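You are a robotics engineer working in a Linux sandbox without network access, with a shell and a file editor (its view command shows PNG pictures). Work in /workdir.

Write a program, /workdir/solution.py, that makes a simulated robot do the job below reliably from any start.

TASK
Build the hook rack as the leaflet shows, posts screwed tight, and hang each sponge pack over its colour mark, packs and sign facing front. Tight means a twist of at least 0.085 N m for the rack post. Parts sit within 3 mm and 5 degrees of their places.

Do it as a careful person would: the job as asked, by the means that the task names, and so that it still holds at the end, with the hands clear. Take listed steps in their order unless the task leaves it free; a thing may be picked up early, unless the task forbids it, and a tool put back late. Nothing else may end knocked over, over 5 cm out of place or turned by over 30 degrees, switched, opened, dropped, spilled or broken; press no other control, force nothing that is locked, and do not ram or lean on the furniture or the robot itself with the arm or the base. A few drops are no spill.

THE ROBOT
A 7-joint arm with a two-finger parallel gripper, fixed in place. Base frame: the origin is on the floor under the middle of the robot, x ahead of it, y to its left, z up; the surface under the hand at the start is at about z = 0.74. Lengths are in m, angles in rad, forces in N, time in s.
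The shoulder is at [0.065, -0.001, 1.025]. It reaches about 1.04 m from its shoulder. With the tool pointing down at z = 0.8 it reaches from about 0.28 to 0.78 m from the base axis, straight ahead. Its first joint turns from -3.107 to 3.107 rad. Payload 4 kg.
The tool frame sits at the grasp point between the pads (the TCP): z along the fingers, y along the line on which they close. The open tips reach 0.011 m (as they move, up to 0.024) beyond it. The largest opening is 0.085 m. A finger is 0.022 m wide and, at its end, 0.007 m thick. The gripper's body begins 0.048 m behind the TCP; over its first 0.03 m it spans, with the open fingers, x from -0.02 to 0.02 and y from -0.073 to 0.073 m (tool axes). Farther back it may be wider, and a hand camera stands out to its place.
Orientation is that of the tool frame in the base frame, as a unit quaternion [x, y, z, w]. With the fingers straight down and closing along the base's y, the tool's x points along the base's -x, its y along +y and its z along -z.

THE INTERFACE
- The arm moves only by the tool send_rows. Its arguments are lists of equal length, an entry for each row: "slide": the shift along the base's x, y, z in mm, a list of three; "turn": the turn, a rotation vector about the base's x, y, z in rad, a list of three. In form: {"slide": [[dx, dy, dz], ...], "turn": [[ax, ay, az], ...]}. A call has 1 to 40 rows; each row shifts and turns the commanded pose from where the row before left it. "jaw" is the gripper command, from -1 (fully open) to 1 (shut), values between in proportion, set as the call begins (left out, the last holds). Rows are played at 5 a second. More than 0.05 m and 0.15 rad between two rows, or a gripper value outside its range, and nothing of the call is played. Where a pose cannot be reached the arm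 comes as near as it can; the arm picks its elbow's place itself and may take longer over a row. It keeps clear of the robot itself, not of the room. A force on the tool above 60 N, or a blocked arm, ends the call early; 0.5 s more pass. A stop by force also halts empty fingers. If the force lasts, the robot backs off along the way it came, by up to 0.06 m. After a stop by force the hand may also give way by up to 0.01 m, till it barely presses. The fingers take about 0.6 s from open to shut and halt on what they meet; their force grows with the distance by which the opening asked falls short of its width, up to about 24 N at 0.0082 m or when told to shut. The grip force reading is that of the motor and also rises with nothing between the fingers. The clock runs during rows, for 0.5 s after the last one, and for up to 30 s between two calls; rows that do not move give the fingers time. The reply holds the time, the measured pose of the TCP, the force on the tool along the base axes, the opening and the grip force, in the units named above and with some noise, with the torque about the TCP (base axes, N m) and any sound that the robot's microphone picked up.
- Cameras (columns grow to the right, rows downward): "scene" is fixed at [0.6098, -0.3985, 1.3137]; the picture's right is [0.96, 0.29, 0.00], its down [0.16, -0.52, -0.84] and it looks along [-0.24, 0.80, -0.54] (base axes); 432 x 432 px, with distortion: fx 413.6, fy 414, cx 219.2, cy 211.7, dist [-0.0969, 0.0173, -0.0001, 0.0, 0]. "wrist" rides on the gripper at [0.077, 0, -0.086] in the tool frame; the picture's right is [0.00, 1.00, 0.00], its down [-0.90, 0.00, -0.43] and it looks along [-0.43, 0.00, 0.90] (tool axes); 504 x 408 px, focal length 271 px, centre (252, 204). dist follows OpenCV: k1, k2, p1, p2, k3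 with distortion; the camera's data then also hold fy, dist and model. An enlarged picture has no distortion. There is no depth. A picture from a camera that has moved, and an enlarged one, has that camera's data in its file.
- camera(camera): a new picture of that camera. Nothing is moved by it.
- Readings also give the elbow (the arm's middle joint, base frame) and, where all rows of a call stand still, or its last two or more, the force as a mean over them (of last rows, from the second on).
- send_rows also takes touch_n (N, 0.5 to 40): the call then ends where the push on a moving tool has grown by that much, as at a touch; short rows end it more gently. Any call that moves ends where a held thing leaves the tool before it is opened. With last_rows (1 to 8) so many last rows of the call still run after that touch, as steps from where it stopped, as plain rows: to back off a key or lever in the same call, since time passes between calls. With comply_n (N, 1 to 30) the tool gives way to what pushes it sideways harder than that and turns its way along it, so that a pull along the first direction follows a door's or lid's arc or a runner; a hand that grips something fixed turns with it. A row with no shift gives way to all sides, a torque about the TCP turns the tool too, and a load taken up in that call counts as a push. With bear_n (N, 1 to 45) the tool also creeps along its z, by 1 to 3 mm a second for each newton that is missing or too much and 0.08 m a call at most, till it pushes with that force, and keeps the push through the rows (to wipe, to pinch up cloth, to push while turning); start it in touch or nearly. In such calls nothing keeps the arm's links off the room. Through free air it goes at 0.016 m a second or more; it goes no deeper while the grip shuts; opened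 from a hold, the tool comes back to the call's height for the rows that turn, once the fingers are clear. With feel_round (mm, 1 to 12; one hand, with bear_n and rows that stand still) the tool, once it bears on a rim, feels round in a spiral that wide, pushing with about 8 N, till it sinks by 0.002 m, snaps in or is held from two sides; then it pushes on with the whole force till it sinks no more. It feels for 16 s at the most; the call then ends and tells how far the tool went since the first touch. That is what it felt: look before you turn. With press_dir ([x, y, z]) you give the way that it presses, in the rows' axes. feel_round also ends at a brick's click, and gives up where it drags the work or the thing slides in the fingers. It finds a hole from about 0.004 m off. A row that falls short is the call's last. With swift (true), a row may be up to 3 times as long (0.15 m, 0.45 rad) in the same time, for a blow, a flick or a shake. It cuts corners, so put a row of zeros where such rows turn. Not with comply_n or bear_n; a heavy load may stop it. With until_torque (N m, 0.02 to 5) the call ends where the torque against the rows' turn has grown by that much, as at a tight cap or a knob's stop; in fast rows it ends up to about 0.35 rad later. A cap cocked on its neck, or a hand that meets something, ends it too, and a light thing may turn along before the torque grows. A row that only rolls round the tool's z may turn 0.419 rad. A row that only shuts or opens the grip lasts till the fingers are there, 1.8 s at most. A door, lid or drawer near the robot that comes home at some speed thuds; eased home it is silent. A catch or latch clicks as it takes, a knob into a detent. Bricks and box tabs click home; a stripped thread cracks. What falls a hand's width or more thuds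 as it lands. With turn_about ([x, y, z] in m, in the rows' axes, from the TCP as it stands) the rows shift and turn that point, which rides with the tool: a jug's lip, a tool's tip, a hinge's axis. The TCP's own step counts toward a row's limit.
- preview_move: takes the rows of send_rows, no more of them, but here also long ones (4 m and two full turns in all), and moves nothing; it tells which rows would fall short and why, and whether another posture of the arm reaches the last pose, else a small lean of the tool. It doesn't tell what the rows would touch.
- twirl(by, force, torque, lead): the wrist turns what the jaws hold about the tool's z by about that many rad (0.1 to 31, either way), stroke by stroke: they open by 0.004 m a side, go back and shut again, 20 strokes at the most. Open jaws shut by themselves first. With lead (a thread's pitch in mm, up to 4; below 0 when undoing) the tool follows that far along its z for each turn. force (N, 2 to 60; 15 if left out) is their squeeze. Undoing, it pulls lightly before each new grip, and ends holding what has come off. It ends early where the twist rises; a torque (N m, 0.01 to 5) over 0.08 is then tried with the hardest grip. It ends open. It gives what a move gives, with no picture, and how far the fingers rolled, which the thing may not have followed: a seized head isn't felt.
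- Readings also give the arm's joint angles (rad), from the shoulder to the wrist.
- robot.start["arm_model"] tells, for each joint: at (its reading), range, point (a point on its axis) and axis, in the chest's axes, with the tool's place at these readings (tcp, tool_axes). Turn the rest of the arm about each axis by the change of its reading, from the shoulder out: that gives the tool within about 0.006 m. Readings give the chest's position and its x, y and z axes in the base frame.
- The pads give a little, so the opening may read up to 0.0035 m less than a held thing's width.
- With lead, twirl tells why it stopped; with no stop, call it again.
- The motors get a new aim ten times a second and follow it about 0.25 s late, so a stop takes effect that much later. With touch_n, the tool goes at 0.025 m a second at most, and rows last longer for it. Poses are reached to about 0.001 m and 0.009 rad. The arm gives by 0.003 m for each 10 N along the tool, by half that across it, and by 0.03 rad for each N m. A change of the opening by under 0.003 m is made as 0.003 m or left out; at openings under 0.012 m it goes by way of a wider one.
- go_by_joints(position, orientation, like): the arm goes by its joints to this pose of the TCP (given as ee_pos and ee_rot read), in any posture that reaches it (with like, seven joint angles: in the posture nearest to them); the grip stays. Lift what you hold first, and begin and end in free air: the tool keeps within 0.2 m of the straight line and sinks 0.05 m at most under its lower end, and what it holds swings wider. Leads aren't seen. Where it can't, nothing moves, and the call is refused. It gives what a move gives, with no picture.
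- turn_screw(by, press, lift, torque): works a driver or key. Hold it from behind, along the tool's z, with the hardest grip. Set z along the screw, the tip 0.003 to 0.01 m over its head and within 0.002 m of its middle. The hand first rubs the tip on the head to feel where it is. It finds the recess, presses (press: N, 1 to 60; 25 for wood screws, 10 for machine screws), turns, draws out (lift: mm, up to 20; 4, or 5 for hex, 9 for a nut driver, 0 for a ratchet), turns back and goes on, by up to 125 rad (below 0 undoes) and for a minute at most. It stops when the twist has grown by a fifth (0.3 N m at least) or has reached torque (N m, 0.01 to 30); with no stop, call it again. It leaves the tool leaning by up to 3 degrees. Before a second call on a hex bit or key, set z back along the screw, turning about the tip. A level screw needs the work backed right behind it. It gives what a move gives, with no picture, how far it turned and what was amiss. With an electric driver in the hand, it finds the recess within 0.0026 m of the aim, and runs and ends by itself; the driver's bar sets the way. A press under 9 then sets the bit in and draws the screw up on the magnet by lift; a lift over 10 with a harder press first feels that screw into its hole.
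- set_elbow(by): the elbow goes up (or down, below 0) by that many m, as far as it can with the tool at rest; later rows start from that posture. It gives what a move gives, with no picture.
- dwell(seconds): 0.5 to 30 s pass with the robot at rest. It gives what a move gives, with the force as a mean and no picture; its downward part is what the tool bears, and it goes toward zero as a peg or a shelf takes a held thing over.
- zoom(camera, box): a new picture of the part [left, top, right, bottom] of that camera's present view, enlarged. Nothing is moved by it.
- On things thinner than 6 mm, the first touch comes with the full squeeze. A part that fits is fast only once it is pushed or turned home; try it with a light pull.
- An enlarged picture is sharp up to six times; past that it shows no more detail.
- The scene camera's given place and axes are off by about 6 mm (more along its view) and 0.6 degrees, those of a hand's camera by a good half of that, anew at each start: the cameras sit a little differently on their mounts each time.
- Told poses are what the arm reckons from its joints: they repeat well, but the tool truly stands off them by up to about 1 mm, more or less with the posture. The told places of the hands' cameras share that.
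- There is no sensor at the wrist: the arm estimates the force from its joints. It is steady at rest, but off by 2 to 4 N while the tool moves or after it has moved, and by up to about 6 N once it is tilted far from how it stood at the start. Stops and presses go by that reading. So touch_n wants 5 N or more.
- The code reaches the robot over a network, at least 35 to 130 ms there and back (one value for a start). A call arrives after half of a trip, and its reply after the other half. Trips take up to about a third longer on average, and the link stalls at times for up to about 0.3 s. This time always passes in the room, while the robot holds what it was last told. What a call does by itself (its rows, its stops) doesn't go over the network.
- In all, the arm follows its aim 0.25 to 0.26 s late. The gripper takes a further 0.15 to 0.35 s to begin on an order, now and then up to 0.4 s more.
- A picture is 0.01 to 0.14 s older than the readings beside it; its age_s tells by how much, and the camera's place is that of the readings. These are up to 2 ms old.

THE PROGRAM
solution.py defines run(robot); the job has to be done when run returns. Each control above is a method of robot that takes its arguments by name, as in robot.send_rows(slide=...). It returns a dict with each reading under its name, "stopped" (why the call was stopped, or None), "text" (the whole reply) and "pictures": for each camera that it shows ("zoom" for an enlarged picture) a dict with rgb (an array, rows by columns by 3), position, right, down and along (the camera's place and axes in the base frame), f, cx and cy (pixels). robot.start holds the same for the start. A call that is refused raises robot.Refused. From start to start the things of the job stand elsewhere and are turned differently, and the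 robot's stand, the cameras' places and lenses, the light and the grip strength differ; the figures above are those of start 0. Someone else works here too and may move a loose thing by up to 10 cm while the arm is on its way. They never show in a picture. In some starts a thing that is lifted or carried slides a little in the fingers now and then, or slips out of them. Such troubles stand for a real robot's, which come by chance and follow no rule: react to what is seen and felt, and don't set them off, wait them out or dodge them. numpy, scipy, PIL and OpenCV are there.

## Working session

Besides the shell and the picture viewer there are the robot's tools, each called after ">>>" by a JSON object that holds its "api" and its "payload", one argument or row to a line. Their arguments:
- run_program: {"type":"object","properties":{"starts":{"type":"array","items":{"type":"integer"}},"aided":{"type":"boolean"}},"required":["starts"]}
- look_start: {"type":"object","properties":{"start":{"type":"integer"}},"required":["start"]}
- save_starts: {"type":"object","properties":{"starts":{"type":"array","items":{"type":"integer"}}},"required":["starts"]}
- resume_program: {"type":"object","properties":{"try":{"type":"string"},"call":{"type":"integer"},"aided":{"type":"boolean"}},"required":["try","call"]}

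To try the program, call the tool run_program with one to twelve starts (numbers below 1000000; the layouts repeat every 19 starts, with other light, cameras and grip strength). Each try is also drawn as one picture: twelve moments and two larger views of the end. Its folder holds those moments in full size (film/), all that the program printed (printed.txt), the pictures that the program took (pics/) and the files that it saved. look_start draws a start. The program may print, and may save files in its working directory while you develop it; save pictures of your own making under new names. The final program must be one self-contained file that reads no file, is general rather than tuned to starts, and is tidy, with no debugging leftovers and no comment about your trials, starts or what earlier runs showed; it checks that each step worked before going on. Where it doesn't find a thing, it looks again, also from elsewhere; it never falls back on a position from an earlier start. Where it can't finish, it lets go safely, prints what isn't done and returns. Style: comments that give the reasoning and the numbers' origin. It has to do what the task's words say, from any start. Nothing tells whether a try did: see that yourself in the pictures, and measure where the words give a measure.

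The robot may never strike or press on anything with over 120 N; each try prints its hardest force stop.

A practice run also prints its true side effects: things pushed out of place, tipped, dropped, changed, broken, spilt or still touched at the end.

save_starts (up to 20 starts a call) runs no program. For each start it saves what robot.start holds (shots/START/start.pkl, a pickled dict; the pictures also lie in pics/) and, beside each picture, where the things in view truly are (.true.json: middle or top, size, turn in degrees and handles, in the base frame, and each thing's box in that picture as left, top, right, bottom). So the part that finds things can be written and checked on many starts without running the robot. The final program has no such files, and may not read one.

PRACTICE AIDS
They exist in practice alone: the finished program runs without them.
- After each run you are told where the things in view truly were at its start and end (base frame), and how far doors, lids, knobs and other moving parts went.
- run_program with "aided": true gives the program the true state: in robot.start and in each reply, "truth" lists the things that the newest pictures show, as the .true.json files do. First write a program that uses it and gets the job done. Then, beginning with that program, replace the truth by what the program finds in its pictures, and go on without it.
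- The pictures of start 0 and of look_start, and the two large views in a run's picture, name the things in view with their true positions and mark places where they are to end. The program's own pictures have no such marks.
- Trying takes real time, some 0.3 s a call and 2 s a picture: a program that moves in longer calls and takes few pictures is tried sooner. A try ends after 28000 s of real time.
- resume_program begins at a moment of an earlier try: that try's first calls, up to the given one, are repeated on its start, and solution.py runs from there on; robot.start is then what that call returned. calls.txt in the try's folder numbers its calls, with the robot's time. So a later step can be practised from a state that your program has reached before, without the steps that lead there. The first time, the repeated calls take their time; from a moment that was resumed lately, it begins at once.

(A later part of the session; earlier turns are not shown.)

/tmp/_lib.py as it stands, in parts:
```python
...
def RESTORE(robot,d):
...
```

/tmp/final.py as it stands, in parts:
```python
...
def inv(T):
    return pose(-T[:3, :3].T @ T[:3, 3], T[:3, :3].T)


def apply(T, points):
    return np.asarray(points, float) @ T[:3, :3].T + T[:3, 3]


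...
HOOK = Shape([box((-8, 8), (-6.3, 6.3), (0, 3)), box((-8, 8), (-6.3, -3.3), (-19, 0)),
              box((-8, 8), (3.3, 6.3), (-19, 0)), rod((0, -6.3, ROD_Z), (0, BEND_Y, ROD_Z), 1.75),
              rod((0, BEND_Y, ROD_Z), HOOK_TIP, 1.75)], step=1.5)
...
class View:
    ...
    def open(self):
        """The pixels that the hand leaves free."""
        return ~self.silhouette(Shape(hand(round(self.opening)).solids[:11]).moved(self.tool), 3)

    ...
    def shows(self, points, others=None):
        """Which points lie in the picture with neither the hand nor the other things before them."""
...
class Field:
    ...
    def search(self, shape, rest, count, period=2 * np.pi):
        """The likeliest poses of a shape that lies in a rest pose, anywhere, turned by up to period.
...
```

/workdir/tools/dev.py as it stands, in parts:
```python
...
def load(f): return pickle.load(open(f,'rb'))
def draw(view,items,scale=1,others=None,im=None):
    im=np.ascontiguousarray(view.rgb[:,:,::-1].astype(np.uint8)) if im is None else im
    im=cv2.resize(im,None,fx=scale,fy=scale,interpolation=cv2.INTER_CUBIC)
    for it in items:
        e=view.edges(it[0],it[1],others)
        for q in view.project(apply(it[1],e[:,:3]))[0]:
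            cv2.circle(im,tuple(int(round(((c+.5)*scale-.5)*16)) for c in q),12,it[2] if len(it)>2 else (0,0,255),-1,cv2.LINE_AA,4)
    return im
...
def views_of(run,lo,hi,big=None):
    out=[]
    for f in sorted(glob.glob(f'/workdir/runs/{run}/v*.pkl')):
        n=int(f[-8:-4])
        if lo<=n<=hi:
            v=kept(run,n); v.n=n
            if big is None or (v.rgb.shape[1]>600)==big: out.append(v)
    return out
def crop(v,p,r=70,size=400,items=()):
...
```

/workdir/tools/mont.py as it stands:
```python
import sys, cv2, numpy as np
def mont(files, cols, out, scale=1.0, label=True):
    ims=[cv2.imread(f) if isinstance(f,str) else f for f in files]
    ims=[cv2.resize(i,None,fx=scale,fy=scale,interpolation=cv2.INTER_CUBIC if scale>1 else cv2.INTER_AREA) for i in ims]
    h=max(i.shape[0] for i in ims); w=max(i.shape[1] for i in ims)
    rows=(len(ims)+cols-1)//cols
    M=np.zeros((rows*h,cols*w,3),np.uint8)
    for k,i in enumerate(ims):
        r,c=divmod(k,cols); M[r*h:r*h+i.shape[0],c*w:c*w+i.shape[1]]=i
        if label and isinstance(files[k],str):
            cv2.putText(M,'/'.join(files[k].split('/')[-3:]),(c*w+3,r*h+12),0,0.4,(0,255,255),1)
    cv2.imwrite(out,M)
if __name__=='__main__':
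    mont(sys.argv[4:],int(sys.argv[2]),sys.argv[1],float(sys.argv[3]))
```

>>> {"api": "run_program", "payload": {
  "starts": [115,118,236,257,231,223],
  "aided": true
}}

```text
start 115: the program ran to its end; ended at 1217 s after 543 calls; force stops 0; side effects: none; picture: runs/045_start115/film.png
truly, at the start (base frame, m): hook rack base middle [0.542, 0.308, 0.751], turned 126.0 degrees; notched bar middle [0.367, 0.169, 0.749], turned -37.0 degrees; saddle hook middle [0.567, 0.018, 0.771], turned -22.0 degrees; saddle hook middle [0.608, 0.001, 0.771], turned -22.0 degrees; saddle hook middle [0.65, -0.016, 0.771], turned -22.0 degrees; pink sponge pack middle [0.309, 0.378, 0.785], turned -41.0 degrees; orange sponge pack middle [0.326, 0.466, 0.785], turned -81.0 degrees; purple sponge pack middle [0.236, 0.346, 0.785], turned -4.0 degrees; hook rack sign middle [0.431, 0.227, 0.766], turned -50.0 degrees; rack post middle [0.72, 0.2, 0.818], turned 125.0 degrees; rack post middle [0.773, 0.133, 0.75], turned 39.0 degrees; hook holder middle [0.616, 0.021, 0.76], turned -22.0 degrees; wrapped soap middle [0.696, -0.145, 0.765], turned -45.0 degrees; lip balm middle [0.75, -0.092, 0.773], turned -45.0 degrees; face cream jar middle [0.8, -0.041, 0.762], turned -45.0 degrees
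truly, at the end (base frame, m): hook rack base middle [0.542, 0.308, 0.751], turned 126.0 degrees; notched bar middle [0.514, 0.288, 0.881], turned -54.0 degrees; saddle hook middle [0.579, 0.249, 0.877], turned 126.0 degrees; saddle hook middle [0.496, 0.362, 0.877], turned 126.0 degrees; saddle hook middle [0.538, 0.305, 0.877], turned 126.0 degrees; pink sponge pack middle [0.583, 0.252, 0.838], turned 126.0 degrees; orange sponge pack middle [0.542, 0.308, 0.838], turned 126.0 degrees; purple sponge pack middle [0.5, 0.364, 0.838], turned 127.0 degrees; hook rack sign middle [0.514, 0.288, 0.916], turned 126.0 degrees; rack post middle [0.588, 0.187, 0.831], turned 137.0 degrees; rack post middle [0.44, 0.388, 0.831], turned -43.0 degrees; hook holder middle [0.616, 0.021, 0.76], turned -22.0 degrees; hook rack leaflet middle [0.72, 0.488, 0.873], turned -60.0 degrees; address label middle [0.285, 0.582, 0.815], turned -45.0 degrees; label feeder middle [0.33, 0.626, 0.777], turned -45.0 degrees
truly, parts that move: brown carton right top flap turns from 90 (shut) to 0 (open) degrees: -0 at the start, -0 to -0 on the way, -0 at the end; brown carton back bottom flap turns from 90 (shut) to 0 (open) degrees: 0 at the start, 0 to 0 on the way, 0 at the end; brown carton right wall turns from 90 (shut) to 0 (open) degrees: 2 at the start, 2 to 2 on the way, 2 at the end; brown carton right bottom flap turns from 90 (shut) to 0 (open) degrees: -0 at the start, -0 to -0 on the way, -0 at the end; brown carton back wall turns from 90 (shut) to 0 (open) degrees: 178 at the start, 178 to 178 on the way, 178 at the end; brown carton back top flap turns from 90 (shut) to 0 (open) degrees: 0 at the start, 0 to 0 on the way, 0 at the end
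Setback: the arm stopped: stopped in row 19: the held thing left the tool; the commanded pose is now the measured one
Setback: the arm stopped: stopped in row 11: the held thing left the tool; the commanded pose is now the measured one
DONE

start 118: the program ran to its end; ended at 982 s after 460 calls; force stops 0; side effects: none; picture: runs/045_start118/film.png
truly, at the start (base frame, m): hook rack base middle [0.438, 0.414, 0.751], turned -62.0 degrees; notched bar middle [0.326, 0.189, 0.749], turned 144.0 degrees; saddle hook middle [0.495, 0.164, 0.771], turned -27.0 degrees; saddle hook middle [0.535, 0.144, 0.771], turned -27.0 degrees; saddle hook middle [0.575, 0.123, 0.771], turned -27.0 degrees; pink sponge pack middle [0.205, 0.46, 0.785], turned -62.0 degrees; orange sponge pack middle [0.319, 0.592, 0.785], turned -52.0 degrees; purple sponge pack middle [0.147, 0.418, 0.785], turned -38.0 degrees; hook rack sign middle [0.359, 0.295, 0.766], turned -47.0 degrees; rack post middle [0.652, 0.315, 0.818], turned 141.0 degrees; rack post middle [0.601, 0.236, 0.818], turned 148.0 degrees; face powder box middle [0.004, 0.555, 0.752], turned -45.0 degrees; address label middle [0.179, 0.688, 0.815], turned -45.0 degrees; mascara box middle [0.071, 0.636, 0.751], turned -45.0 degrees; label feeder middle [0.223, 0.733, 0.777], turned -45.0 degrees; brown carton right bottom flap middle [-0.083, 0.674, 0.744], turned to -0.0 degrees (shut 90.0, open 0.0)
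truly, at the end (base frame, m): hook rack base middle [0.437, 0.414, 0.751], turned -63.0 degrees; notched bar middle [0.468, 0.43, 0.881], turned -63.0 degrees; saddle hook middle [0.474, 0.356, 0.877], turned -63.0 degrees; saddle hook middle [0.41, 0.479, 0.877], turned -63.0 degrees; saddle hook middle [0.442, 0.417, 0.877], turned -63.0 degrees; pink sponge pack middle [0.405, 0.477, 0.838], turned -62.0 degrees; orange sponge pack middle [0.437, 0.415, 0.838], turned -61.0 degrees; purple sponge pack middle [0.469, 0.353, 0.838], turned -63.0 degrees; hook rack sign middle [0.468, 0.431, 0.916], turned -63.0 degrees; rack post middle [0.526, 0.32, 0.831], turned 132.0 degrees; rack post middle [0.411, 0.541, 0.831], turned -175.0 degrees; hook holder middle [0.545, 0.163, 0.76], turned -27.0 degrees; hook rack leaflet middle [0.596, 0.631, 0.873], turned -52.0 degrees; address label middle [0.179, 0.688, 0.815], turned -45.0 degrees
truly, parts that move: brown carton right bottom flap turns from 90 (shut) to 0 (open) degrees: -0 at the start, -0 to -0 on the way, -0 at the end; brown carton right top flap turns from 90 (shut) to 0 (open) degrees: -0 at the start, -0 to -0 on the way, -0 at the end; brown carton right wall turns from 90 (shut) to 0 (open) degrees: 2 at the start, 2 to 2 on the way, 2 at the end; brown carton back bottom flap turns from 90 (shut) to 0 (open) degrees: 0 at the start, 0 to 0 on the way, 0 at the end
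Setback: the arm stopped: stopped in row 7: the held thing left the tool; the commanded pose is now the measured one
Setback: the arm stopped: stopped in row 8: the held thing left the tool; the commanded pose is now the measured one
DONE

start 236: the program ran to its end; ended at 1531 s after 705 calls; force stops 0; side effects: none; picture: runs/045_start236/film.png
truly, at the start (base frame, m): hook rack base middle [0.468, 0.451, 0.751], turned -48.0 degrees; notched bar middle [0.433, 0.191, 0.749], turned 131.0 degrees; saddle hook middle [0.54, 0.224, 0.771], turned -45.0 degrees; saddle hook middle [0.572, 0.192, 0.771], turned -45.0 degrees; saddle hook middle [0.604, 0.16, 0.771], turned -45.0 degrees; pink sponge pack middle [0.32, 0.584, 0.785], turned -69.0 degrees; orange sponge pack middle [0.341, 0.65, 0.785], turned -59.0 degrees; purple sponge pack middle [0.219, 0.492, 0.785], turned -47.0 degrees; hook rack sign middle [0.346, 0.371, 0.766], turned -44.0 degrees; rack post middle [0.649, 0.32, 0.75], turned -76.0 degrees; rack post middle [0.701, 0.28, 0.75], turned -11.0 degrees; face powder box middle [0.074, 0.626, 0.752], turned -45.0 degrees; mascara box middle [0.141, 0.707, 0.751], turned -45.0 degrees; address label middle [0.25, 0.759, 0.815], turned -45.0 degrees; brown carton right bottom flap middle [-0.012, 0.744, 0.744], turned to -0.0 degrees (shut 90.0, open 0.0); brown carton back bottom flap middle [-0.036, 0.763, 0.751], turned to 0.0 degrees (shut 90.0, open 0.0)
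truly, at the end (base frame, m): hook rack base middle [0.468, 0.451, 0.751], turned -48.0 degrees; notched bar middle [0.494, 0.474, 0.881], turned -48.0 degrees; saddle hook middle [0.472, 0.455, 0.877], turned -48.0 degrees; saddle hook middle [0.426, 0.507, 0.877], turned -48.0 degrees; saddle hook middle [0.519, 0.403, 0.877], turned -48.0 degrees; pink sponge pack middle [0.423, 0.504, 0.838], turned -49.0 degrees; orange sponge pack middle [0.469, 0.452, 0.838], turned -49.0 degrees; purple sponge pack middle [0.516, 0.399, 0.838], turned -48.0 degrees; hook rack sign middle [0.494, 0.474, 0.916], turned -48.0 degrees; rack post middle [0.578, 0.381, 0.831], turned -128.0 degrees; rack post middle [0.411, 0.568, 0.831], turned -90.0 degrees; hook holder middle [0.588, 0.208, 0.76], turned -45.0 degrees; hook rack leaflet middle [0.692, 0.583, 0.873], turned -39.0 degrees
truly, parts that move: brown carton right bottom flap turns from 90 (shut) to 0 (open) degrees: -0 at the start, -0 to -0 on the way, -0 at the end; brown carton back bottom flap turns from 90 (shut) to 0 (open) degrees: 0 at the start, 0 to 0 on the way, 0 at the end; brown carton back wall turns from 90 (shut) to 0 (open) degrees: 178 at the start, 178 to 178 on the way, 178 at the end; brown carton right wall turns from 90 (shut) to 0 (open) degrees: 2 at the start, 2 to 2 on the way, 2 at the end; brown carton right top flap turns from 90 (shut) to 0 (open) degrees: -0 at the start, -0 to -0 on the way, -0 at the end
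Setback: the arm stopped: stopped in row 6: the held thing left the tool; the commanded pose is now the measured one
Setback: the arm stopped: stopped in row 8: the held thing left the tool; the commanded pose is now the measured one
Setback: the arm stopped: stopped in row 7: the held thing left the tool; the commanded pose is now the measured one
Setback: the arm stopped: stopped in row 4: the held thing left the tool; the commanded pose is now the measured one
Setback: the arm stopped: stopped in row 11: the held thing left the tool; the commanded pose is now the measured one
DONE

start 257: the program ran to its end; ended at 1332 s after 509 calls; force stops 0; side effects: none; picture: runs/045_start257/film.png
truly, at the start (base frame, m): hook rack base middle [0.528, 0.302, 0.751], turned 117.0 degrees; notched bar middle [0.494, 0.037, 0.749], turned 128.0 degrees; saddle hook middle [0.604, 0.07, 0.771], turned -40.0 degrees; saddle hook middle [0.639, 0.041, 0.771], turned -40.0 degrees; saddle hook middle [0.674, 0.012, 0.771], turned -40.0 degrees; pink sponge pack middle [0.347, 0.425, 0.785], turned -8.0 degrees; orange sponge pack middle [0.431, 0.494, 0.785], turned -53.0 degrees; purple sponge pack middle [0.209, 0.303, 0.785], turned -11.0 degrees; hook rack sign middle [0.45, 0.202, 0.766], turned -45.0 degrees; rack post middle [0.7, 0.167, 0.818], turned 107.0 degrees; rack post middle [0.761, 0.221, 0.818], turned 112.0 degrees; wrapped soap middle [0.696, -0.145, 0.765], turned -45.0 degrees; lip balm middle [0.75, -0.092, 0.773], turned -45.0 degrees; hook holder middle [0.653, 0.058, 0.76], turned -40.0 degrees; face cream jar middle [0.8, -0.041, 0.762], turned -45.0 degrees
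truly, at the end (base frame, m): hook rack base middle [0.529, 0.302, 0.751], turned 117.0 degrees; notched bar middle [0.498, 0.287, 0.881], turned -63.0 degrees; saddle hook middle [0.492, 0.362, 0.877], turned 117.0 degrees; saddle hook middle [0.524, 0.299, 0.877], turned 117.0 degrees; saddle hook middle [0.551, 0.245, 0.88], turned 117.0 degrees; pink sponge pack middle [0.554, 0.319, 0.767], turned 151.0 degrees; orange sponge pack middle [0.431, 0.494, 0.785], turned -53.0 degrees; purple sponge pack middle [0.209, 0.303, 0.785], turned -11.0 degrees; hook rack sign middle [0.45, 0.202, 0.766], turned -45.0 degrees; rack post middle [0.554, 0.175, 0.831], turned 132.0 degrees; rack post middle [0.441, 0.398, 0.831], turned -97.0 degrees; hook holder middle [0.653, 0.059, 0.76], turned -39.0 degrees; hook rack leaflet middle [0.749, 0.452, 0.873], turned -50.0 degrees; address label middle [0.285, 0.582, 0.815], turned -45.0 degrees; label feeder middle [0.33, 0.626, 0.777], turned -45.0 degrees
truly, parts that move: brown carton right top flap turns from 90 (shut) to 0 (open) degrees: -0 at the start, -0 to -0 on the way, -0 at the end; brown carton right bottom flap turns from 90 (shut) to 0 (open) degrees: -0 at the start, -0 to -0 on the way, -0 at the end; brown carton right wall turns from 90 (shut) to 0 (open) degrees: 2 at the start, 2 to 2 on the way, 2 at the end
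Setback: the left pack isn't in its place
Setback: the left pack isn't in its place
Setback: there is no way to grip the pack
Setback: there is no way to grip the pack
Setback: there is no way to grip the pack
('NOT DONE', 'left pack')

start 231: the program ran to its end; ended at 1036 s after 477 calls; force stops 0; side effects: none; picture: runs/045_start231/film.png
truly, at the start (base frame, m): hook rack base middle [0.455, 0.364, 0.751], turned -48.0 degrees; notched bar middle [0.318, 0.21, 0.749], turned -36.0 degrees; saddle hook middle [0.46, 0.072, 0.771], turned -53.0 degrees; saddle hook middle [0.487, 0.037, 0.771], turned -53.0 degrees; saddle hook middle [0.523, -0.012, 0.761], turned 7.0 degrees; pink sponge pack middle [0.2, 0.439, 0.785], turned -20.0 degrees; orange sponge pack middle [0.239, 0.5, 0.785], turned -76.0 degrees; purple sponge pack middle [0.171, 0.368, 0.785], turned 155.0 degrees; hook rack sign middle [0.372, 0.295, 0.766], turned -41.0 degrees; rack post middle [0.584, 0.18, 0.818], turned 130.0 degrees; rack post middle [0.674, 0.171, 0.818], turned 110.0 degrees; hook holder middle [0.504, 0.05, 0.76], turned -53.0 degrees; wrapped soap middle [0.626, -0.074, 0.765], turned -45.0 degrees; lip balm middle [0.679, -0.021, 0.773], turned -45.0 degrees; face cream jar middle [0.73, 0.03, 0.762], turned -45.0 degrees; roll-on perfume middle [0.778, 0.078, 0.78], turned -45.0 degrees
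truly, at the end (base frame, m): hook rack base middle [0.456, 0.364, 0.751], turned -48.0 degrees; notched bar middle [0.481, 0.387, 0.881], turned 132.0 degrees; saddle hook middle [0.46, 0.367, 0.877], turned -48.0 degrees; saddle hook middle [0.412, 0.419, 0.877], turned -48.0 degrees; saddle hook middle [0.507, 0.315, 0.877], turned -48.0 degrees; pink sponge pack middle [0.409, 0.416, 0.838], turned -46.0 degrees; orange sponge pack middle [0.456, 0.364, 0.838], turned -48.0 degrees; purple sponge pack middle [0.503, 0.312, 0.838], turned -48.0 degrees; hook rack sign middle [0.481, 0.387, 0.916], turned -48.0 degrees; rack post middle [0.398, 0.48, 0.831], turned 163.0 degrees; rack post middle [0.565, 0.294, 0.831], turned 124.0 degrees; hook rack leaflet middle [0.652, 0.481, 0.873], turned -55.0 degrees; hook holder middle [0.504, 0.05, 0.76], turned -53.0 degrees; address label middle [0.214, 0.653, 0.815], turned -45.0 degrees
truly, parts that move: brown carton right wall turns from 90 (shut) to 0 (open) degrees: 2 at the start, 2 to 2 on the way, 2 at the end; brown carton right top flap turns from 90 (shut) to 0 (open) degrees: -0 at the start, -0 to -0 on the way, -0 at the end; brown carton back bottom flap turns from 90 (shut) to 0 (open) degrees: 0 at the start, 0 to 0 on the way, 0 at the end; brown carton right bottom flap turns from 90 (shut) to 0 (open) degrees: -0 at the start, -0 to -0 on the way, -0 at the end
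DONE

start 223: the program ran to its end; ended at 1180 s after 571 calls; force stops 0; side effects: none; picture: runs/045_start223/film.png
truly, at the start (base frame, m): hook rack base middle [0.626, 0.375, 0.751], turned -44.0 degrees; notched bar middle [0.534, 0.127, 0.749], turned -43.0 degrees; saddle hook middle [0.662, 0.13, 0.771], turned -55.0 degrees; saddle hook middle [0.688, 0.093, 0.771], turned -55.0 degrees; saddle hook middle [0.714, 0.057, 0.771], turned -55.0 degrees; pink sponge pack middle [0.411, 0.284, 0.785], turned -47.0 degrees; orange sponge pack middle [0.45, 0.471, 0.785], turned 70.0 degrees; purple sponge pack middle [0.29, 0.433, 0.785], turned -35.0 degrees; hook rack sign middle [0.464, 0.319, 0.766], turned 139.0 degrees; rack post middle [0.811, 0.274, 0.818], turned 167.0 degrees; rack post middle [0.774, 0.189, 0.818], turned 119.0 degrees; hook holder middle [0.706, 0.106, 0.76], turned -55.0 degrees; wrapped soap middle [0.767, -0.074, 0.765], turned -45.0 degrees; lip balm middle [0.82, -0.021, 0.773], turned -45.0 degrees; face cream jar middle [0.871, 0.03, 0.762], turned -45.0 degrees
truly, at the end (base frame, m): hook rack base middle [0.581, 0.335, 0.751], turned -55.0 degrees; notched bar middle [0.609, 0.354, 0.881], turned 125.0 degrees; saddle hook middle [0.625, 0.281, 0.877], turned -55.0 degrees; saddle hook middle [0.546, 0.395, 0.877], turned -55.0 degrees; saddle hook middle [0.586, 0.338, 0.877], turned -55.0 degrees; pink sponge pack middle [0.542, 0.392, 0.838], turned -55.0 degrees; orange sponge pack middle [0.583, 0.336, 0.838], turned -55.0 degrees; purple sponge pack middle [0.621, 0.278, 0.838], turned -55.0 degrees; hook rack sign middle [0.609, 0.354, 0.916], turned -55.0 degrees; rack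 post middle [0.539, 0.457, 0.831], turned 153.0 degrees; rack post middle [0.681, 0.252, 0.831], turned -161.0 degrees; hook holder middle [0.705, 0.106, 0.76], turned -55.0 degrees; address label middle [0.356, 0.653, 0.815], turned -45.0 degrees; face powder box middle [0.18, 0.52, 0.752], turned -45.0 degrees
truly, parts that move: brown carton right bottom flap turns from 90 (shut) to 0 (open) degrees: -0 at the start, -0 to -0 on the way, -0 at the end; brown carton right top flap turns from 90 (shut) to 0 (open) degrees: -0 at the start, -0 to -0 on the way, -0 at the end; brown carton back bottom flap turns from 90 (shut) to 0 (open) degrees: 0 at the start, 0 to 0 on the way, 0 at the end
Setback: the arm stopped: stopped in row 4: the held thing left the tool; the commanded pose is now the measured one
DONE
```

```bash
cd /workdir; grep -n "" runs/045_start257/log.txt | sed -n '/SNAP 5/,$p' | grep -v "rack \[" | cut -c1-200 | head -70
```

```text
92:[257] SNAP 5 0 time 692.4
93:[263] close hook [622.9  92.5 779.9] yaw -39.2 z[-0.02 -0.05  1.  ] 0.69 [ 0.69  0.96 -0.66]
94:[263] plan hook True 0.42 (12.6, 28.6, array([ 0.,  0., -1.]), array([566.93,  -0.07,   0.87,  -0.78]), array([567.54,   0.  ,   1.09,   1.33]))
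95:[266] hover 15 [623.1  92.7 779.9] yaw -39.0 z[-0.02 -0.05  1.  ] 0.72
96:[268] hover 0 [623.2  92.7 779.9] yaw -39.1 z[-0.02 -0.05  1.  ] 0.68
97:[270] closed 12.8 21.9 [-0.4  0.6  1.8]
98:[272] hold [0.48 0.04 0.59] [-0.34  0.54 -0.04] 0.65
99:[274] hold [ 0.43 -0.05 -0.08] [-0.27  0.57 -0.04] 0.71
100:[276] hold [ 0.41 -0.18  0.11] [-0.23  0.19 -0.04] 0.73
102:[279] hold [ 0.42 -0.21 -0.06] [-0.3   0.71 -0.23] 0.7
103:[279] short 0.79 0.7 [-0.5 -0.3  4.1] 12.8
105:[288] CHECK right hook [ 0.27 -0.18 -0.29] [ 0.44 -0.5   0.06] 0.4 0.72 744.7
106:[288] SNAP 6 0 time 744.7
107:[294] close pack [347.3 425.  739.3] yaw 171.7 z[-0.  0.  1.] 0.7 [-0.12  0.3  -0.32]
108:[294] plan pack True 2.77 (44, 60, array([ 0.  ,  0.17, -0.98]), array([472.12,  -0.15,   0.55,  -2.52]), array([628.  ,   0.  ,   1.34,   0.02]))
109:[297] hover 15 [347.8 425.2 739.5] yaw -8.4 z[-0.  0.  1.] 0.69
110:[299] hover 0 [347.7 425.3 739.8] yaw -8.4 z[-0.    0.01  1.  ] 0.7
111:[301] closed 43.2 9.5 [0.3 0.6 0.3]
112:[303] hold [-0.19 -0.35 -0.51] [ 0.15  0.48 -0.11] 0.78
113:[305] hold [-0.23 -0.04 -0.33] [ 0.04  0.22 -0.04] 0.74
114:[307] hold [-0.26 -0.08 -0.22] [ 0.07  0.39 -0.06] 0.74
116:[310] hold [-0.1  -0.11  0.49] [ 0.01  1.66 -0.05] 0.09
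117:[310] short 0.94 0.9 [-0.8 -1.   0. ] 43.2
119:[319] CHECK left pack [3.47 3.31 2.69] [-6.31 -2.75 -0.07] 5.5 0.13 806.4
120:[328] CHECK left pack [ 0.83 -4.48  0.01] [2.33 5.81 1.41] 4.6 0.11 815.8
121:[328] TROUBLE the left pack isn't in its place ['install']
122:[338] close pack [563.6 237.3 793.7] yaw 118.7 z[-0.01  0.14  0.99] 0.11 [0.39 0.98 1.03]
123:[338] stock sign450,201,765:0.76 pack431,493,784:0.75 pack209,302,785:0.71 holder653,58,760:0.82 pack596,249,767:0.79
124:[347] close pack [553.2 235.2 766.9] yaw 107.5 z[ 0.95  0.3  -0.  ] 0.8 [-0.03 -0.07  0.17]
125:[347] SNAP 6 1 time 848.3
126:[353] close pack [553.3 235.2 766.7] yaw 107.6 z[ 0.95  0.3  -0.01] 0.82 [ 0.14  0.02 -0.39]
127:[353] plan pack True inf None
128:[353] plan pack False inf None
129:[353] plan pack False inf None
130:[353] plan pack False inf None
131:[353] plan pack False inf None
132:[353] plan pack False inf None
133:[353] plan pack False inf None
134:[353] plan pack False inf None
135:[353] plan pack False inf None
136:[353] plan pack False inf None
137:[353] plan pack False inf None
138:[353] shove pack [ 45.63 -53.08   0.13] [ 0.79 -0.06 -0.62] [634.38  -0.83   1.4   -0.02]
139:[367] close pack [569.7 293.2 766.4] yaw 111.2 z[0.93 0.36 0.01] 0.27 [-11.36  -3.96   0.25]
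140:[367] stock sign450,201,765:0.83 pack431,493,784:0.75 pack209,302,785:0.71 holder653,58,760:0.82 pack589,301,766:0.81
141:[376] close pack [547.3 284.3 766.9] yaw 111.5 z[ 0.93  0.37 -0.  ] 0.8 [-0.07  0.01  0.4 ]
142:[376] plan pack True inf None
143:[376] plan pack False 6.99 (44, 60, array([ 0.  , -0.97, -0.26]), array([682.5 ,  -0.03,   1.47,  -0.12]), array([380.74,  -1.21,   1.24,  -2.97]))
144:[379] hover 15 [547.1 284.4 767. ] yaw 111.5 z[ 0.93  0.37 -0.  ] 0.74
145:[381] hover 0 [547.6 284.5 767.1] yaw 111.5 z[ 0.93  0.37 -0.  ] 0.77
146:[383] closed 43.5 8.4 [-0.6  0.   1.1]
147:[385] hold [-0.12 -0.33  0.1 ] [-0.17  0.26 -0.35] 0.73
148:[388] hold [-3.35 -0.21  1.16] [-0.1  -4.95 -0.12] 0.54
149:[393] hold [-3.26 -0.03  1.14] [-0.07 -5.27  0.02] 0.56
150:[400] elbow 4.1 [1.389, 0.552, 1.194, 2.534, 0.869, -0.278, -2.527] [0.981, 0.361, 0.576, 2.522, -0.667, -0.239, -1.012] [ 0.7 -0.3  0.3]
151:[400] missed [-23.43  15.96 -34.91] [ 0.54 -0.24 -1.62] [0.981, 0.361, 0.576, 2.522, -0.667, -0.239, -1.012]
152:[403] flipped [0.981, 0.361, 0.576, 2.522, -0.665, -0.237, -1.014]
153:[408] close pack [373.  187.  743.2] yaw -179.1 z[-0.01  0.02  1.  ] 0.77 [ 0.06 10.03  2.09]
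154:[408] plan pack True 0.79 (44, 60, array([ 0.,  0., -1.]), array([377.76,   0.04,   0.54,   1.  ]), array([574.41,   0.  ,   1.03,   0.02]))
155:[411] hover 15 [373.  186.4 743.2] yaw -179.3 z[-0.01  0.02  1.  ] 0.74
156:[413] hover 0 [372.5 186.4 743. ] yaw -179.2 z[-0.01  0.02  1.  ] 0.62
157:[415] closed 43.2 8.6 [-0.6  0.6  0.3]
158:[417] hold [-0.79 -0.09  2.77] [ 0.41  1.14 -0.04] 0.74
159:[419] hold [-1.08 -0.02  2.68] [ 0.51  1.14 -0.08] 0.71
160:[421] hold [-1.27  0.04  2.79] [ 0.43  1.31 -0.1 ] 0.75
162:[424] hold [-2.21  0.21 12.75] [ 0.3  -8.43  0.06] 0.16
163:[424] short 1.11 1.14 [-1.1 -0.2  0.9] 43.2
165:[433] CHECK left pack [-0.58 -0.77 10.38] [ 2.83 -0.72  0.1 ] 10.4 0.11 1092.5
166:[442] CHECK left pack [-2.93 -1.79  6.32] [ 3.84 -4.58  4.21] 7.2 0.09 1101.5
167:[442] TROUBLE the left pack isn't in its place ['install']
```

```bash
cd /workdir && grep -n "" runs/045_start257/log.txt | sed -n '/SNAP 3/,/SNAP 5/p' | grep -E "CHECK|short|rack" | cut -c1-160; sed -n '115p;118p;161p;164p' runs/045_start257/log.txt; sed -n '168,200p' runs/045_start257/log.txt | cut -c1-150 | uniq; ls runs/045_start257/pics | sed -n '/^30[5-9]\|^31/p' | tr '\n' ' '; cat tools/dev.py
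```

```text
73:[215] rack [-0.09  0.09 -0.15] -0.02 0.68 0.0
75:[217] short 0.29 0.38 [-0.9 -0.5  0.2] 12.8
76:[226] rack [ 0.24 -0.16 -0.26] 0.02 0.71 0.0
77:[226] CHECK left hook [-0.18 -0.23 -0.21] [ 0.22 -0.94  0.01] 0.4 0.71 639.8
87:[246] rack [-0.47  0.05 -0.11] -0.02 0.78 0.0
89:[248] short 1.0 1.06 [-0.4 -0.7  0.9] 12.8
90:[257] rack [ 0.37 -0.22  0.  ] 0.03 0.68 -0.0
91:[257] CHECK middle hook [-0.39 -0.39  0.04] [ 0.33 -0.29  0.05] 0.6 0.73 692.4
[308] rack [0.67 0.39 0.13] 0.06 0.71 -0.0
[319] rack [-0.23 -0.34 -0.18] -0.07 0.56 0.0
[422] rack [0.1  0.97 0.12] -0.14 0.72 -0.0
[433] rack [-0.18 -0.86 -0.16] 0.11 0.57 0.0
[452] close pack [557.2 239.  799.5] yaw 121.7 z[ 0.13 -0.03  0.99] 0.1 [0.63 0.12 0.66]
[452] stock sign450,201,765:0.76 pack431,493,784:0.75 pack209,302,785:0.71 holder653,58,760:0.82 pack592,230,767:0.75
[461] close pack [547.5 220.8 767.1] yaw 101.7 z[ 0.98  0.2  -0.01] 0.79 [-0.13  0.04  0.15]
[461] SNAP 6 2 time 1136.9
[467] close pack [547.5 221.2 767.2] yaw 101.7 z[ 0.98  0.2  -0.01] 0.75 [-0.01  0.37  0.09]
[467] plan pack True inf None
[467] plan pack False inf None
[467] shove pack [107.12 -54.08   0.18] [ 0.61  0.2  -0.77] [683.28  -0.53   1.61  -0.39]
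[481] close pack [553.1 342.2 771. ] yaw 104.0 z[0.97 0.24 0.02] 0.02 [5.22 2.9  4.87]
[481] stock sign450,201,765:0.80 pack431,493,784:0.75 pack209,302,785:0.71 holder653,58,760:0.82 pack554,319,766:0.78
[490] close pack [532.4 279.3 766.7] yaw 151.1 z[ 0.48  0.88 -0.01] 0.78 [-0.21 -0.31  0.27]
[490] plan pack True inf None
[490] plan pack False inf None
[490] TROUBLE there is no way to grip the pack ['install']
[491] SNAP 6 3 time 1256.7
306_zoom.json 306_zoom.png 308_zoom.json 308_zoom.png 309_wrist.json 309_wrist.png 311_zoom.json 311_zoom.png 317_wrist.json 317_wrist.png 318_zoom.json 318_zoom.png import sys,os,glob,pickle,json,time
sys.path.insert(0,'/workdir/tools')
_src=''.join(open(f).read() for f in sorted(glob.glob('/workdir/src/[a-y]_*.py')))
open('/tmp/_lib.py','w').write(_src)
exec(compile(_src,'/tmp/_lib.py','exec'))
from mont import mont
np.set_printoptions(precision=2,suppress=True,linewidth=170)
def load(f): return pickle.load(open(f,'rb'))
def draw(view,items,scale=1,others=None,im=None):
    im=np.ascontiguousarray(view.rgb[:,:,::-1].astype(np.uint8)) if im is None else im
    im=cv2.resize(im,None,fx=scale,fy=scale,interpolation=cv2.INTER_CUBIC)
    for it in items:
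        e=view.edges(it[0],it[1],others)
        for q in view.project(apply(it[1],e[:,:3]))[0]:
            cv2.circle(im,tuple(int(round(((c+.5)*scale-.5)*16)) for c in q),12,it[2] if len(it)>2 else (0,0,255),-1,cv2.LINE_AA,4)
    return im
def desc(T):
    return f"{T[:3,3]} yaw {bearing(T[:3,0])/DEG:.2f} z{T[:3,2].round(3)}"
def dataset(s,run='006'):
    d=load(f'/workdir/runs/{run}_start{s}/data.pkl')
    V={}
    for v in d['views']:
        w=View(v['pic'],tool=v['tool'],opening=v['opening']); V.setdefault(v['tag'],[]).append(w)
    tr={}
    for t in d['start']['truth']+[t for v in d['views'] for t in (v['truth'] or [])]: tr[(t['name'],tuple(t['centre']))]=t
    return V,list(tr.values())
STARTS=(14,0,1,3,5,6,16,17,18)
def kept(run,n):
    d=load(f'/workdir/runs/{run}/v{n:04d}.pkl'); p=dict(d['pic'],rgb=cv2.imdecode(d['jpg'],1))
    return View(p,d['mount'],d['tool'],d['opening'])
def views_of(run,lo,hi,big=None):
    out=[]
    for f in sorted(glob.glob(f'/workdir/runs/{run}/v*.pkl')):
        n=int(f[-8:-4])
        if lo<=n<=hi:
            v=kept(run,n); v.n=n
            if big is None or (v.rgb.shape[1]>600)==big: out.append(v)
    return out
def crop(v,p,r=70,size=400,items=()):
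    q=v.project(np.array(p,float))[0].round().astype(int); k=size/(2*r)
    im=np.pad(v.rgb[:,:,::-1].astype(np.uint8),((600,600),(600,600),(0,0)))
    q=np.clip(q,-500,1100)
    im=cv2.resize(im[q[1]+600-r:q[1]+600+r,q[0]+600-r:q[0]+600+r],(size,size),interpolation=cv2.INTER_CUBIC)
    for it in items:
        for u in v.project(apply(it[1],v.edges(it[0],it[1])[:,:3]))[0]:
            cv2.circle(im,tuple(int(round(((c+.5)*k-.5)*16)) for c in u-q+r),10,it[2] if len(it)>2 else (0,0,255),-1,cv2.LINE_AA,4)
    return im
```

```bash
cd /workdir && cat tools/mont.py; python3 - <<'E'
exec(open('/workdir/tools/dev.py').read())
job=RESTORE(None,load('/workdir/runs/045_start257/snap6.pkl'))
V=views_of('045_start257',303,319); print([v.n for v in V])
hk=job.scene.fitted['left hook']
ims=[draw(v,[(HOOK,hk.pose)],1) for v in V if v.n in (305,307,308,310,316,317)]
cv2.imwrite('view/a.png',np.vstack([np.hstack(ims[:3]),np.hstack((ims[3:]+[ims[0]*0]*3)[:3])]))
E
```

```text
import sys, cv2, numpy as np
def mont(files, cols, out, scale=1.0, label=True):
    ims=[cv2.imread(f) if isinstance(f,str) else f for f in files]
    ims=[cv2.resize(i,None,fx=scale,fy=scale,interpolation=cv2.INTER_CUBIC if scale>1 else cv2.INTER_AREA) for i in ims]
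    h=max(i.shape[0] for i in ims); w=max(i.shape[1] for i in ims)
    rows=(len(ims)+cols-1)//cols
    M=np.zeros((rows*h,cols*w,3),np.uint8)
    for k,i in enumerate(ims):
        r,c=divmod(k,cols); M[r*h:r*h+i.shape[0],c*w:c*w+i.shape[1]]=i
        if label and isinstance(files[k],str):
            cv2.putText(M,'/'.join(files[k].split('/')[-3:]),(c*w+3,r*h+12),0,0.4,(0,255,255),1)
    cv2.imwrite(out,M)
if __name__=='__main__':
    mont(sys.argv[4:],int(sys.argv[2]),sys.argv[1],float(sys.argv[3]))
[303, 305, 307, 308, 310, 315, 316, 318, 319]
```

View /workdir/view/a.png

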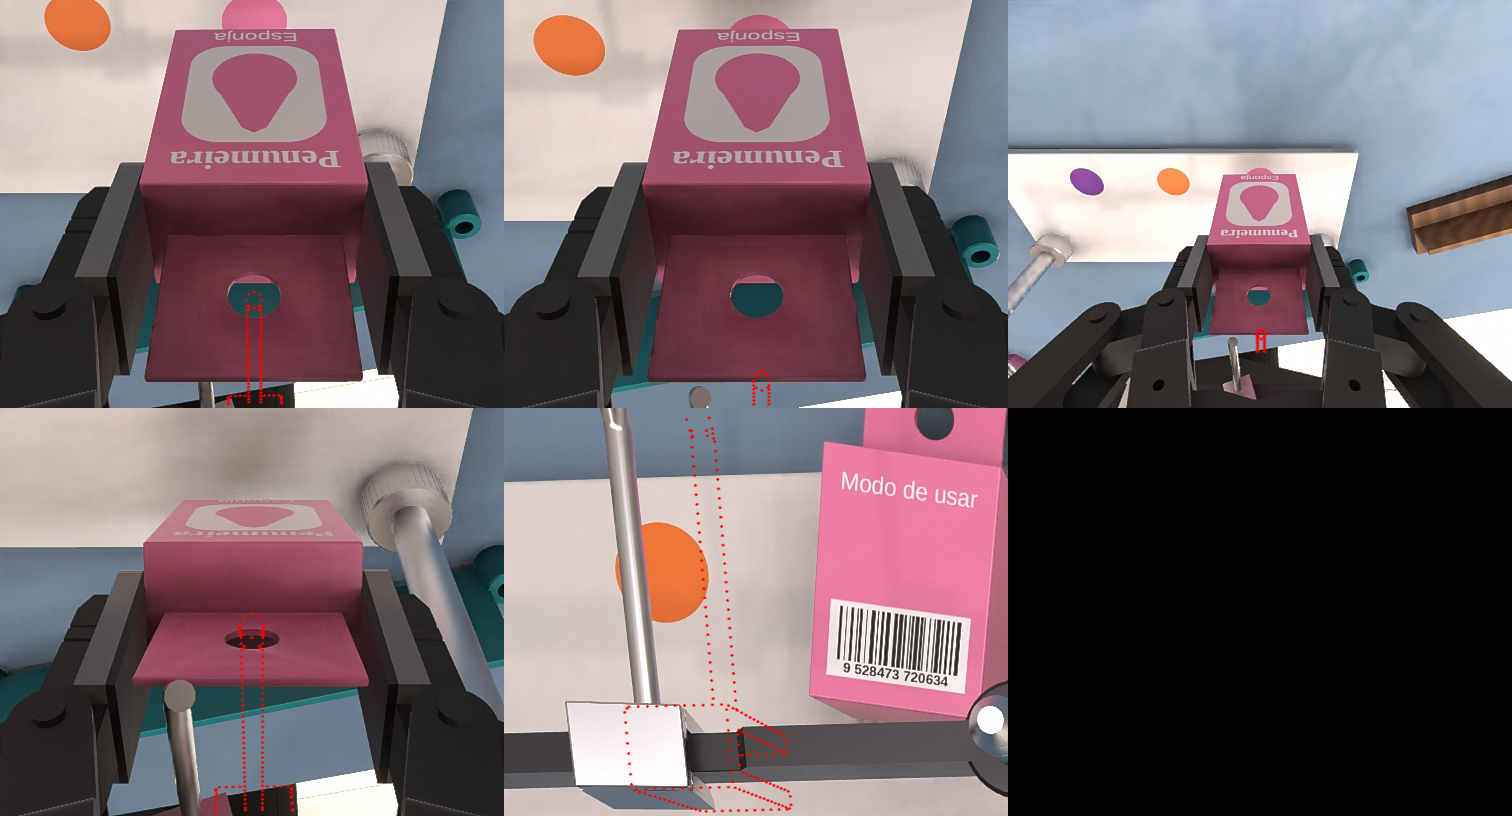

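```bash
cd /workdir && python3 - <<'E'
exec(open('/workdir/tools/dev.py').read())
job=RESTORE(None,load('/workdir/runs/045_start257/snap6.pkl'))
hk=job.scene.fitted['left hook']; B=job.scene.base
V=[v for v in views_of('045_start257',222,304) if v.shows(apply(hk.pose,[(0,0,3),(0,-30,3)])).any()]
print([(v.n,apply(inv(B),v.tool[:3,3]).round()) for v in V])
ims=[crop(v,apply(hk.pose,(0,-15,3)),int(35*v.focal/np.linalg.norm(v.eye-hk.middle)),250,[(HOOK,hk.pose)]) for v in V]
for i,v in zip(ims,V): cv2.putText(i,str(v.n),(3,15),0,.6,(0,255,255),2)
mont(ims,6,'view/a.png')
E
sed -n '78,91p' runs/045_start257/log.txt | cut -c1-200
```

```text
[(222, array([ 24., 116., 256.])), (223, array([ 24., 116., 256.])), (225, array([-157.,  120.,  256.])), (226, array([-157.,  120.,  256.])), (228, array([-157.,   87.,  208.])), (243, array([ -1.,  36., 214.])), (245, array([ -0.,  35., 195.])), (246, array([ -0.,  35., 195.])), (253, array([ 78., 127., 256.])), (256, array([-101.,  108.,  256.])), (259, array([-119.,  112.,  148.])), (287, array([-42.,  95., 255.]))]
[226] SNAP 4 0 time 639.8
[232] close hook [657.1  63.  780. ] yaw -39.4 z[-0.03 -0.04  1.  ] 0.71 [-0.41  0.36  0.25]
[232] plan hook True 0.93 (12.6, 28.6, array([ 0.,  0., -1.]), array([595.76,  -0.05,   0.94,  -0.74]), array([555.47,   0.  ,   1.06,   1.46]))
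[235] hover 15 [657.5  63.5 780. ] yaw -39.5 z[-0.03 -0.04  1.  ] 0.75
[237] hover 0 [657.6  63.5 779.9] yaw -39.7 z[-0.03 -0.04  1.  ] 0.7
[239] closed 12.8 22.3 [-1.  -0.8  0.7]
[241] hold [ 0.09 -0.04 -0.3 ] [-0.35 -0.77  0.01] 0.65
[243] hold [ 0.08 -0.13 -0.35] [-0.37  0.69  0.12] 0.67
[245] hold [ 0.1  -0.11 -0.28] [-0.46  0.99  0.1 ] 0.69
[246] rack [-0.47  0.05 -0.11] -0.02 0.78 0.0
[248] hold [ 0.14 -0.3  -0.44] [-0.39 -0.52 -0.08] 0.64
[248] short 1.0 1.06 [-0.4 -0.7  0.9] 12.8
[257] rack [ 0.37 -0.22  0.  ] 0.03 0.68 -0.0
[257] CHECK middle hook [-0.39 -0.39  0.04] [ 0.33 -0.29  0.05] 0.6 0.73 692.4
```

View /workdir/view/a.png

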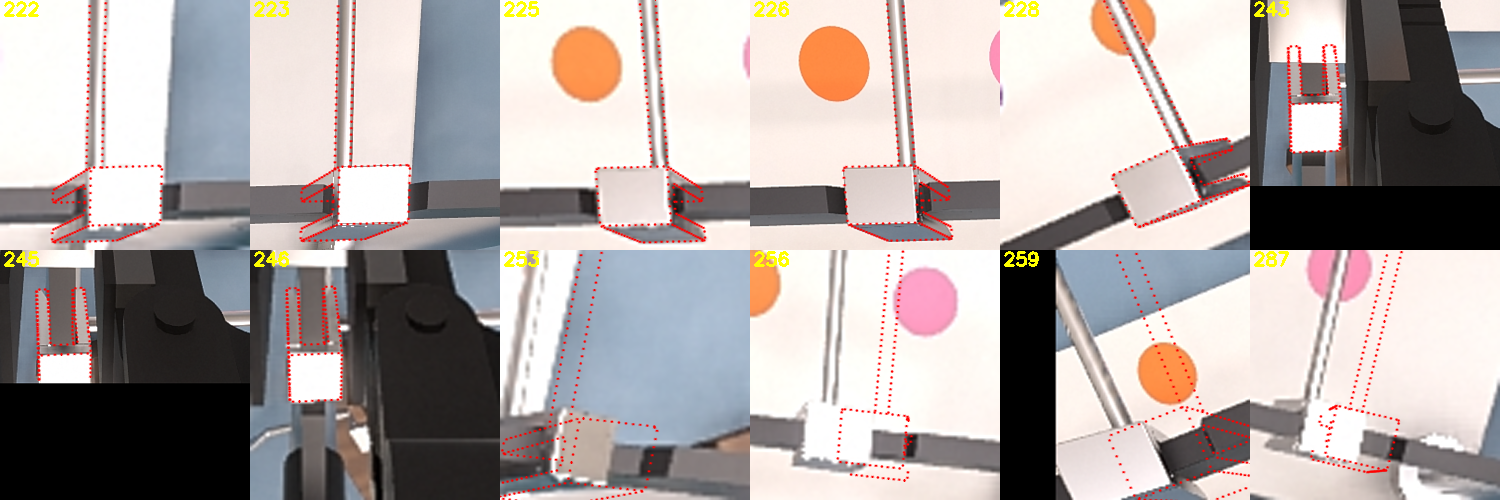

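```bash
cd /workdir && python3 - <<'E'
import glob,re,collections,numpy as np
D=collections.defaultdict(list)
for f in sorted(glob.glob('runs/0[34]*/log.txt')):
    L=open(f).read().split('\n'); kind=None
    for a,b in zip(L,L[1:]):
        m=re.search(r'plan (\w+) ',a)
        if m: kind=m.group(1)
        if ' hold ' in a and (' short ' in b or ' pushed ' in b): D[kind].append((float(a.split()[-1]),f.split('/')[1],a.split()[0]))
for k,v in D.items(): v.sort(); print(k,len(v),v[:6],np.median([x[0] for x in v]))
E
sed -n '245,254p' runs/045_start257/calls.txt; sed -n 1,83p src/c_models.py
```

```text
bar 58 [(0.57, '045_start236', '[377]'), (0.58, '030_start13', '[193]'), (0.58, '045_start231', '[149]'), (0.59, '045_start257', '[183]'), (0.6, '035_start26', '[142]'), (0.6, '035_start26', '[144]')] 0.64
hook 107 [(0.56, '038_start110', '[200]'), (0.57, '031_start5', '[454]'), (0.58, '031_start5', '[308]'), (0.58, '031_start5', '[318]'), (0.59, '031_start17', '[335]'), (0.59, '031_start5', '[371]')] 0.67
pack 77 [(0.09, '045_start257', '[310]'), (0.16, '045_start257', '[424]'), (0.47, '030_start17', '[615]'), (0.51, '035_start26', '[396]'), (0.52, '038_start110', '[293]'), (0.53, '035_start30', '[574]')] 0.64
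sign 50 [(0.65, '038_start110', '[394]'), (0.67, '035_start30', '[622]'), (0.67, '038_start104', '[402]'), (0.68, '038_start110', '[397]'), (0.69, '035_start30', '[625]'), (0.7, '038_start104', '[399]')] 0.74
post 6 [(0.31, '031_start1', '[79]'), (0.44, '031_start1', '[94]'), (0.45, '031_start1', '[84]'), (0.47, '031_start1', '[104]'), (0.47, '031_start1', '[89]'), (0.53, '031_start1', '[99]')] 0.45999999999999996
245 672.9 s zoom
246 673.1 s camera
247 678.1 s send_rows
248 678.2 s zoom
249 679.8 s send_rows
250 682.6 s send_rows
251 687.8 s send_rows
252 689.5 s send_rows
253 689.6 s camera
254 689.6 s zoom

# ---------------------------------------------------------------- the parts and the hand
# Sizes were measured in rectified close-ups. Each part's frame has z up and y to the back, as
# the part sits in the finished rack, and its origin in the middle of the face that it rests on.

PLATE = 12.0                        # thickness of the base
STUDS = ((-125, 35), (125, 35))     # M8, 10 mm high
MARKS = (-70, 0, 70)                # x of the colour marks, and of the notches above them
MARK_Y, MARK_RADIUS = -35, 12.9
SHOULDER, POST_HEIGHT = 120.0, 157.0
BAR_HEIGHT, NOTCH_FLOOR = 18.0, 15.0
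RING_HEIGHT, BORE = 18.0, 4.65      # the rings at the ends of bar and sign, and their inner radius
ROD_Z, BEND_Y, HOOK_TIP = -13.9, -54.3, (0, -63.1, -8.1)
RAIL = 40.0                         # height of the rail on which the hooks wait in their holder
HOLE_Z = 74.0                       # the 10 mm hole in a pack's tab


def rings():
    solids = [rod((x, 0, 0), (x, 0, RING_HEIGHT), 8.7) for x, _ in STUDS]
    return solids, [circle((x, 0, z), BORE, step=1) for x, _ in STUDS for z in (0, RING_HEIGHT)]


def bar_shape():
    solids, drawn = rings()
    solids.append(box((-117, 117), (-3, 3), (0, NOTCH_FLOOR)))
    limits = [-117, *[x + side * 11.7 for x in MARKS for side in (-1, 1)], 117]
    solids += [box(xs, (-3, 3), (NOTCH_FLOOR, BAR_HEIGHT)) for xs in zip(limits[::2], limits[1::2])]
    drawn += [line((x + side * 8.6, -3, NOTCH_FLOOR), (x + side * 8.6, 3, NOTCH_FLOOR), step=1)
              for x in MARKS for side in (-1, 1)]
    return Shape(solids, drawn, step=3)


BASE = Shape([box((-145, 145), (-60, 60), (0, PLATE))]
             + [rod((x, y, PLATE), (x, y, PLATE + 9), 3.9) for x, y in STUDS],
             [circle((x, MARK_Y, PLATE + 0.2), MARK_RADIUS, step=2) for x in MARKS], step=6)
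POST = Shape([rod((0, 0, 0), (0, 0, 14), 15), rod((0, 0, 14), (0, 0, SHOULDER), 7),
              rod((0, 0, SHOULDER), (0, 0, 153), 4), rod((0, 0, 153), (0, 0, POST_HEIGHT), 2.5)])
BAR = bar_shape()
# From close above, a ring's top shows its bore and both edges of its chamfer. The box only makes it a shape.
RIMS = Shape([box((-1, 1), (-1, 1), (8, 10))],
             [circle((x, 0, RING_HEIGHT - below), radius, step=step) for x, _ in STUDS
              for below, radius, step in ((0, BORE, 0.6), (0, 8.1, 1.5), (0.8, 8.9, 1.5))])
SIGN = Shape(rings()[0] + [box((-117.7, 117.7), (-2, 2), (4, 51.8))], rings()[1], step=4)
HOOK = Shape([box((-8, 8), (-6.3, 6.3), (0, 3)), box((-8, 8), (-6.3, -3.3), (-19, 0)),
              box((-8, 8), (3.3, 6.3), (-19, 0)), rod((0, -6.3, ROD_Z), (0, BEND_Y, ROD_Z), 1.75),
              rod((0, BEND_Y, ROD_Z), HOOK_TIP, 1.75)], step=1.5)
# A pack is 44 x 30 mm, but its rounded edges show 0.4 mm further in.
PACK = Shape([box((-21.6, 21.6), (-14.6, 14.6), (0, 59.7)), box((-17.7, 17.7), (-0.75, 0.75), (59.7, 90))],
             [circle((0, y, HOLE_Z), 5, Y, step=1.2) for y in (-0.75, 0.75)])
HOLDER = Shape([box((-65, 65), (-35, 20), (0, 12)), box((-65, 65), (-3, 3), (12, RAIL))], step=4)
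LEAFLET = Shape([rod((0, 0, 0), (0, 192, 265), (210, 1))], step=6)
LEAFLET_FOOT = Shape([rod((0, 0, 0), (0, 58, 80), (210, 1))], step=6)  # what pictures of the table show of it


def fingertip(opening):
    """How far the tips reach beyond the TCP: 11 mm when open, more as the 57.5 mm links swing in."""
    return np.sqrt(57.5 ** 2 - (opening / 2 - 5.7) ** 2) - 33.0


def pads(opening):
    tip = fingertip(opening)
    return [box((-11, 11), (side * opening / 2, side * (opening / 2 + 7)), (tip - 37.5, tip))
            for side in (-1, 1)]


@lru_cache(None)
def hand(opening):
    """The gripper, its cameras and the wrist in the tool frame, sized from scene pictures."""
    tip, y = fingertip(opening), opening / 2
    solids = pads(opening)
    for s in (-1, 1):
        solids += [box((-7, 7), (s * y, s * (y + 13)), (tip - 37.5, tip - 8)),
                   rod((0, s * (y + 8), tip - 40), (0, s * (y + 25), tip - 52), (14, 7)),
                   rod((0, s * (y + 7.5), tip - 45), (0, s * 13, -77), (20, 6.5)),
                   rod((0, s * (y + 25), tip - 52), (0, s * (54 + y / 4), -68 - y / 2), (14, 8))]
    return Shape(solids + [box((-20, 20), (-38, 38), (-80, -48)),
                           box((-20, 20), (-60, 60), (-98, -70)),
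                           rod((0, 0, -90), (0, 0, -200), 39),
                           rod((0, 0, -200), (0, 0, -360), 46),
                           box((-56, -30), (-16, 16), (-120, -82)),
                           box((35, 98), (-18, 18), (-125, -82)),
                           box((35, 75), (-46, 46), (-165, -138))])
```

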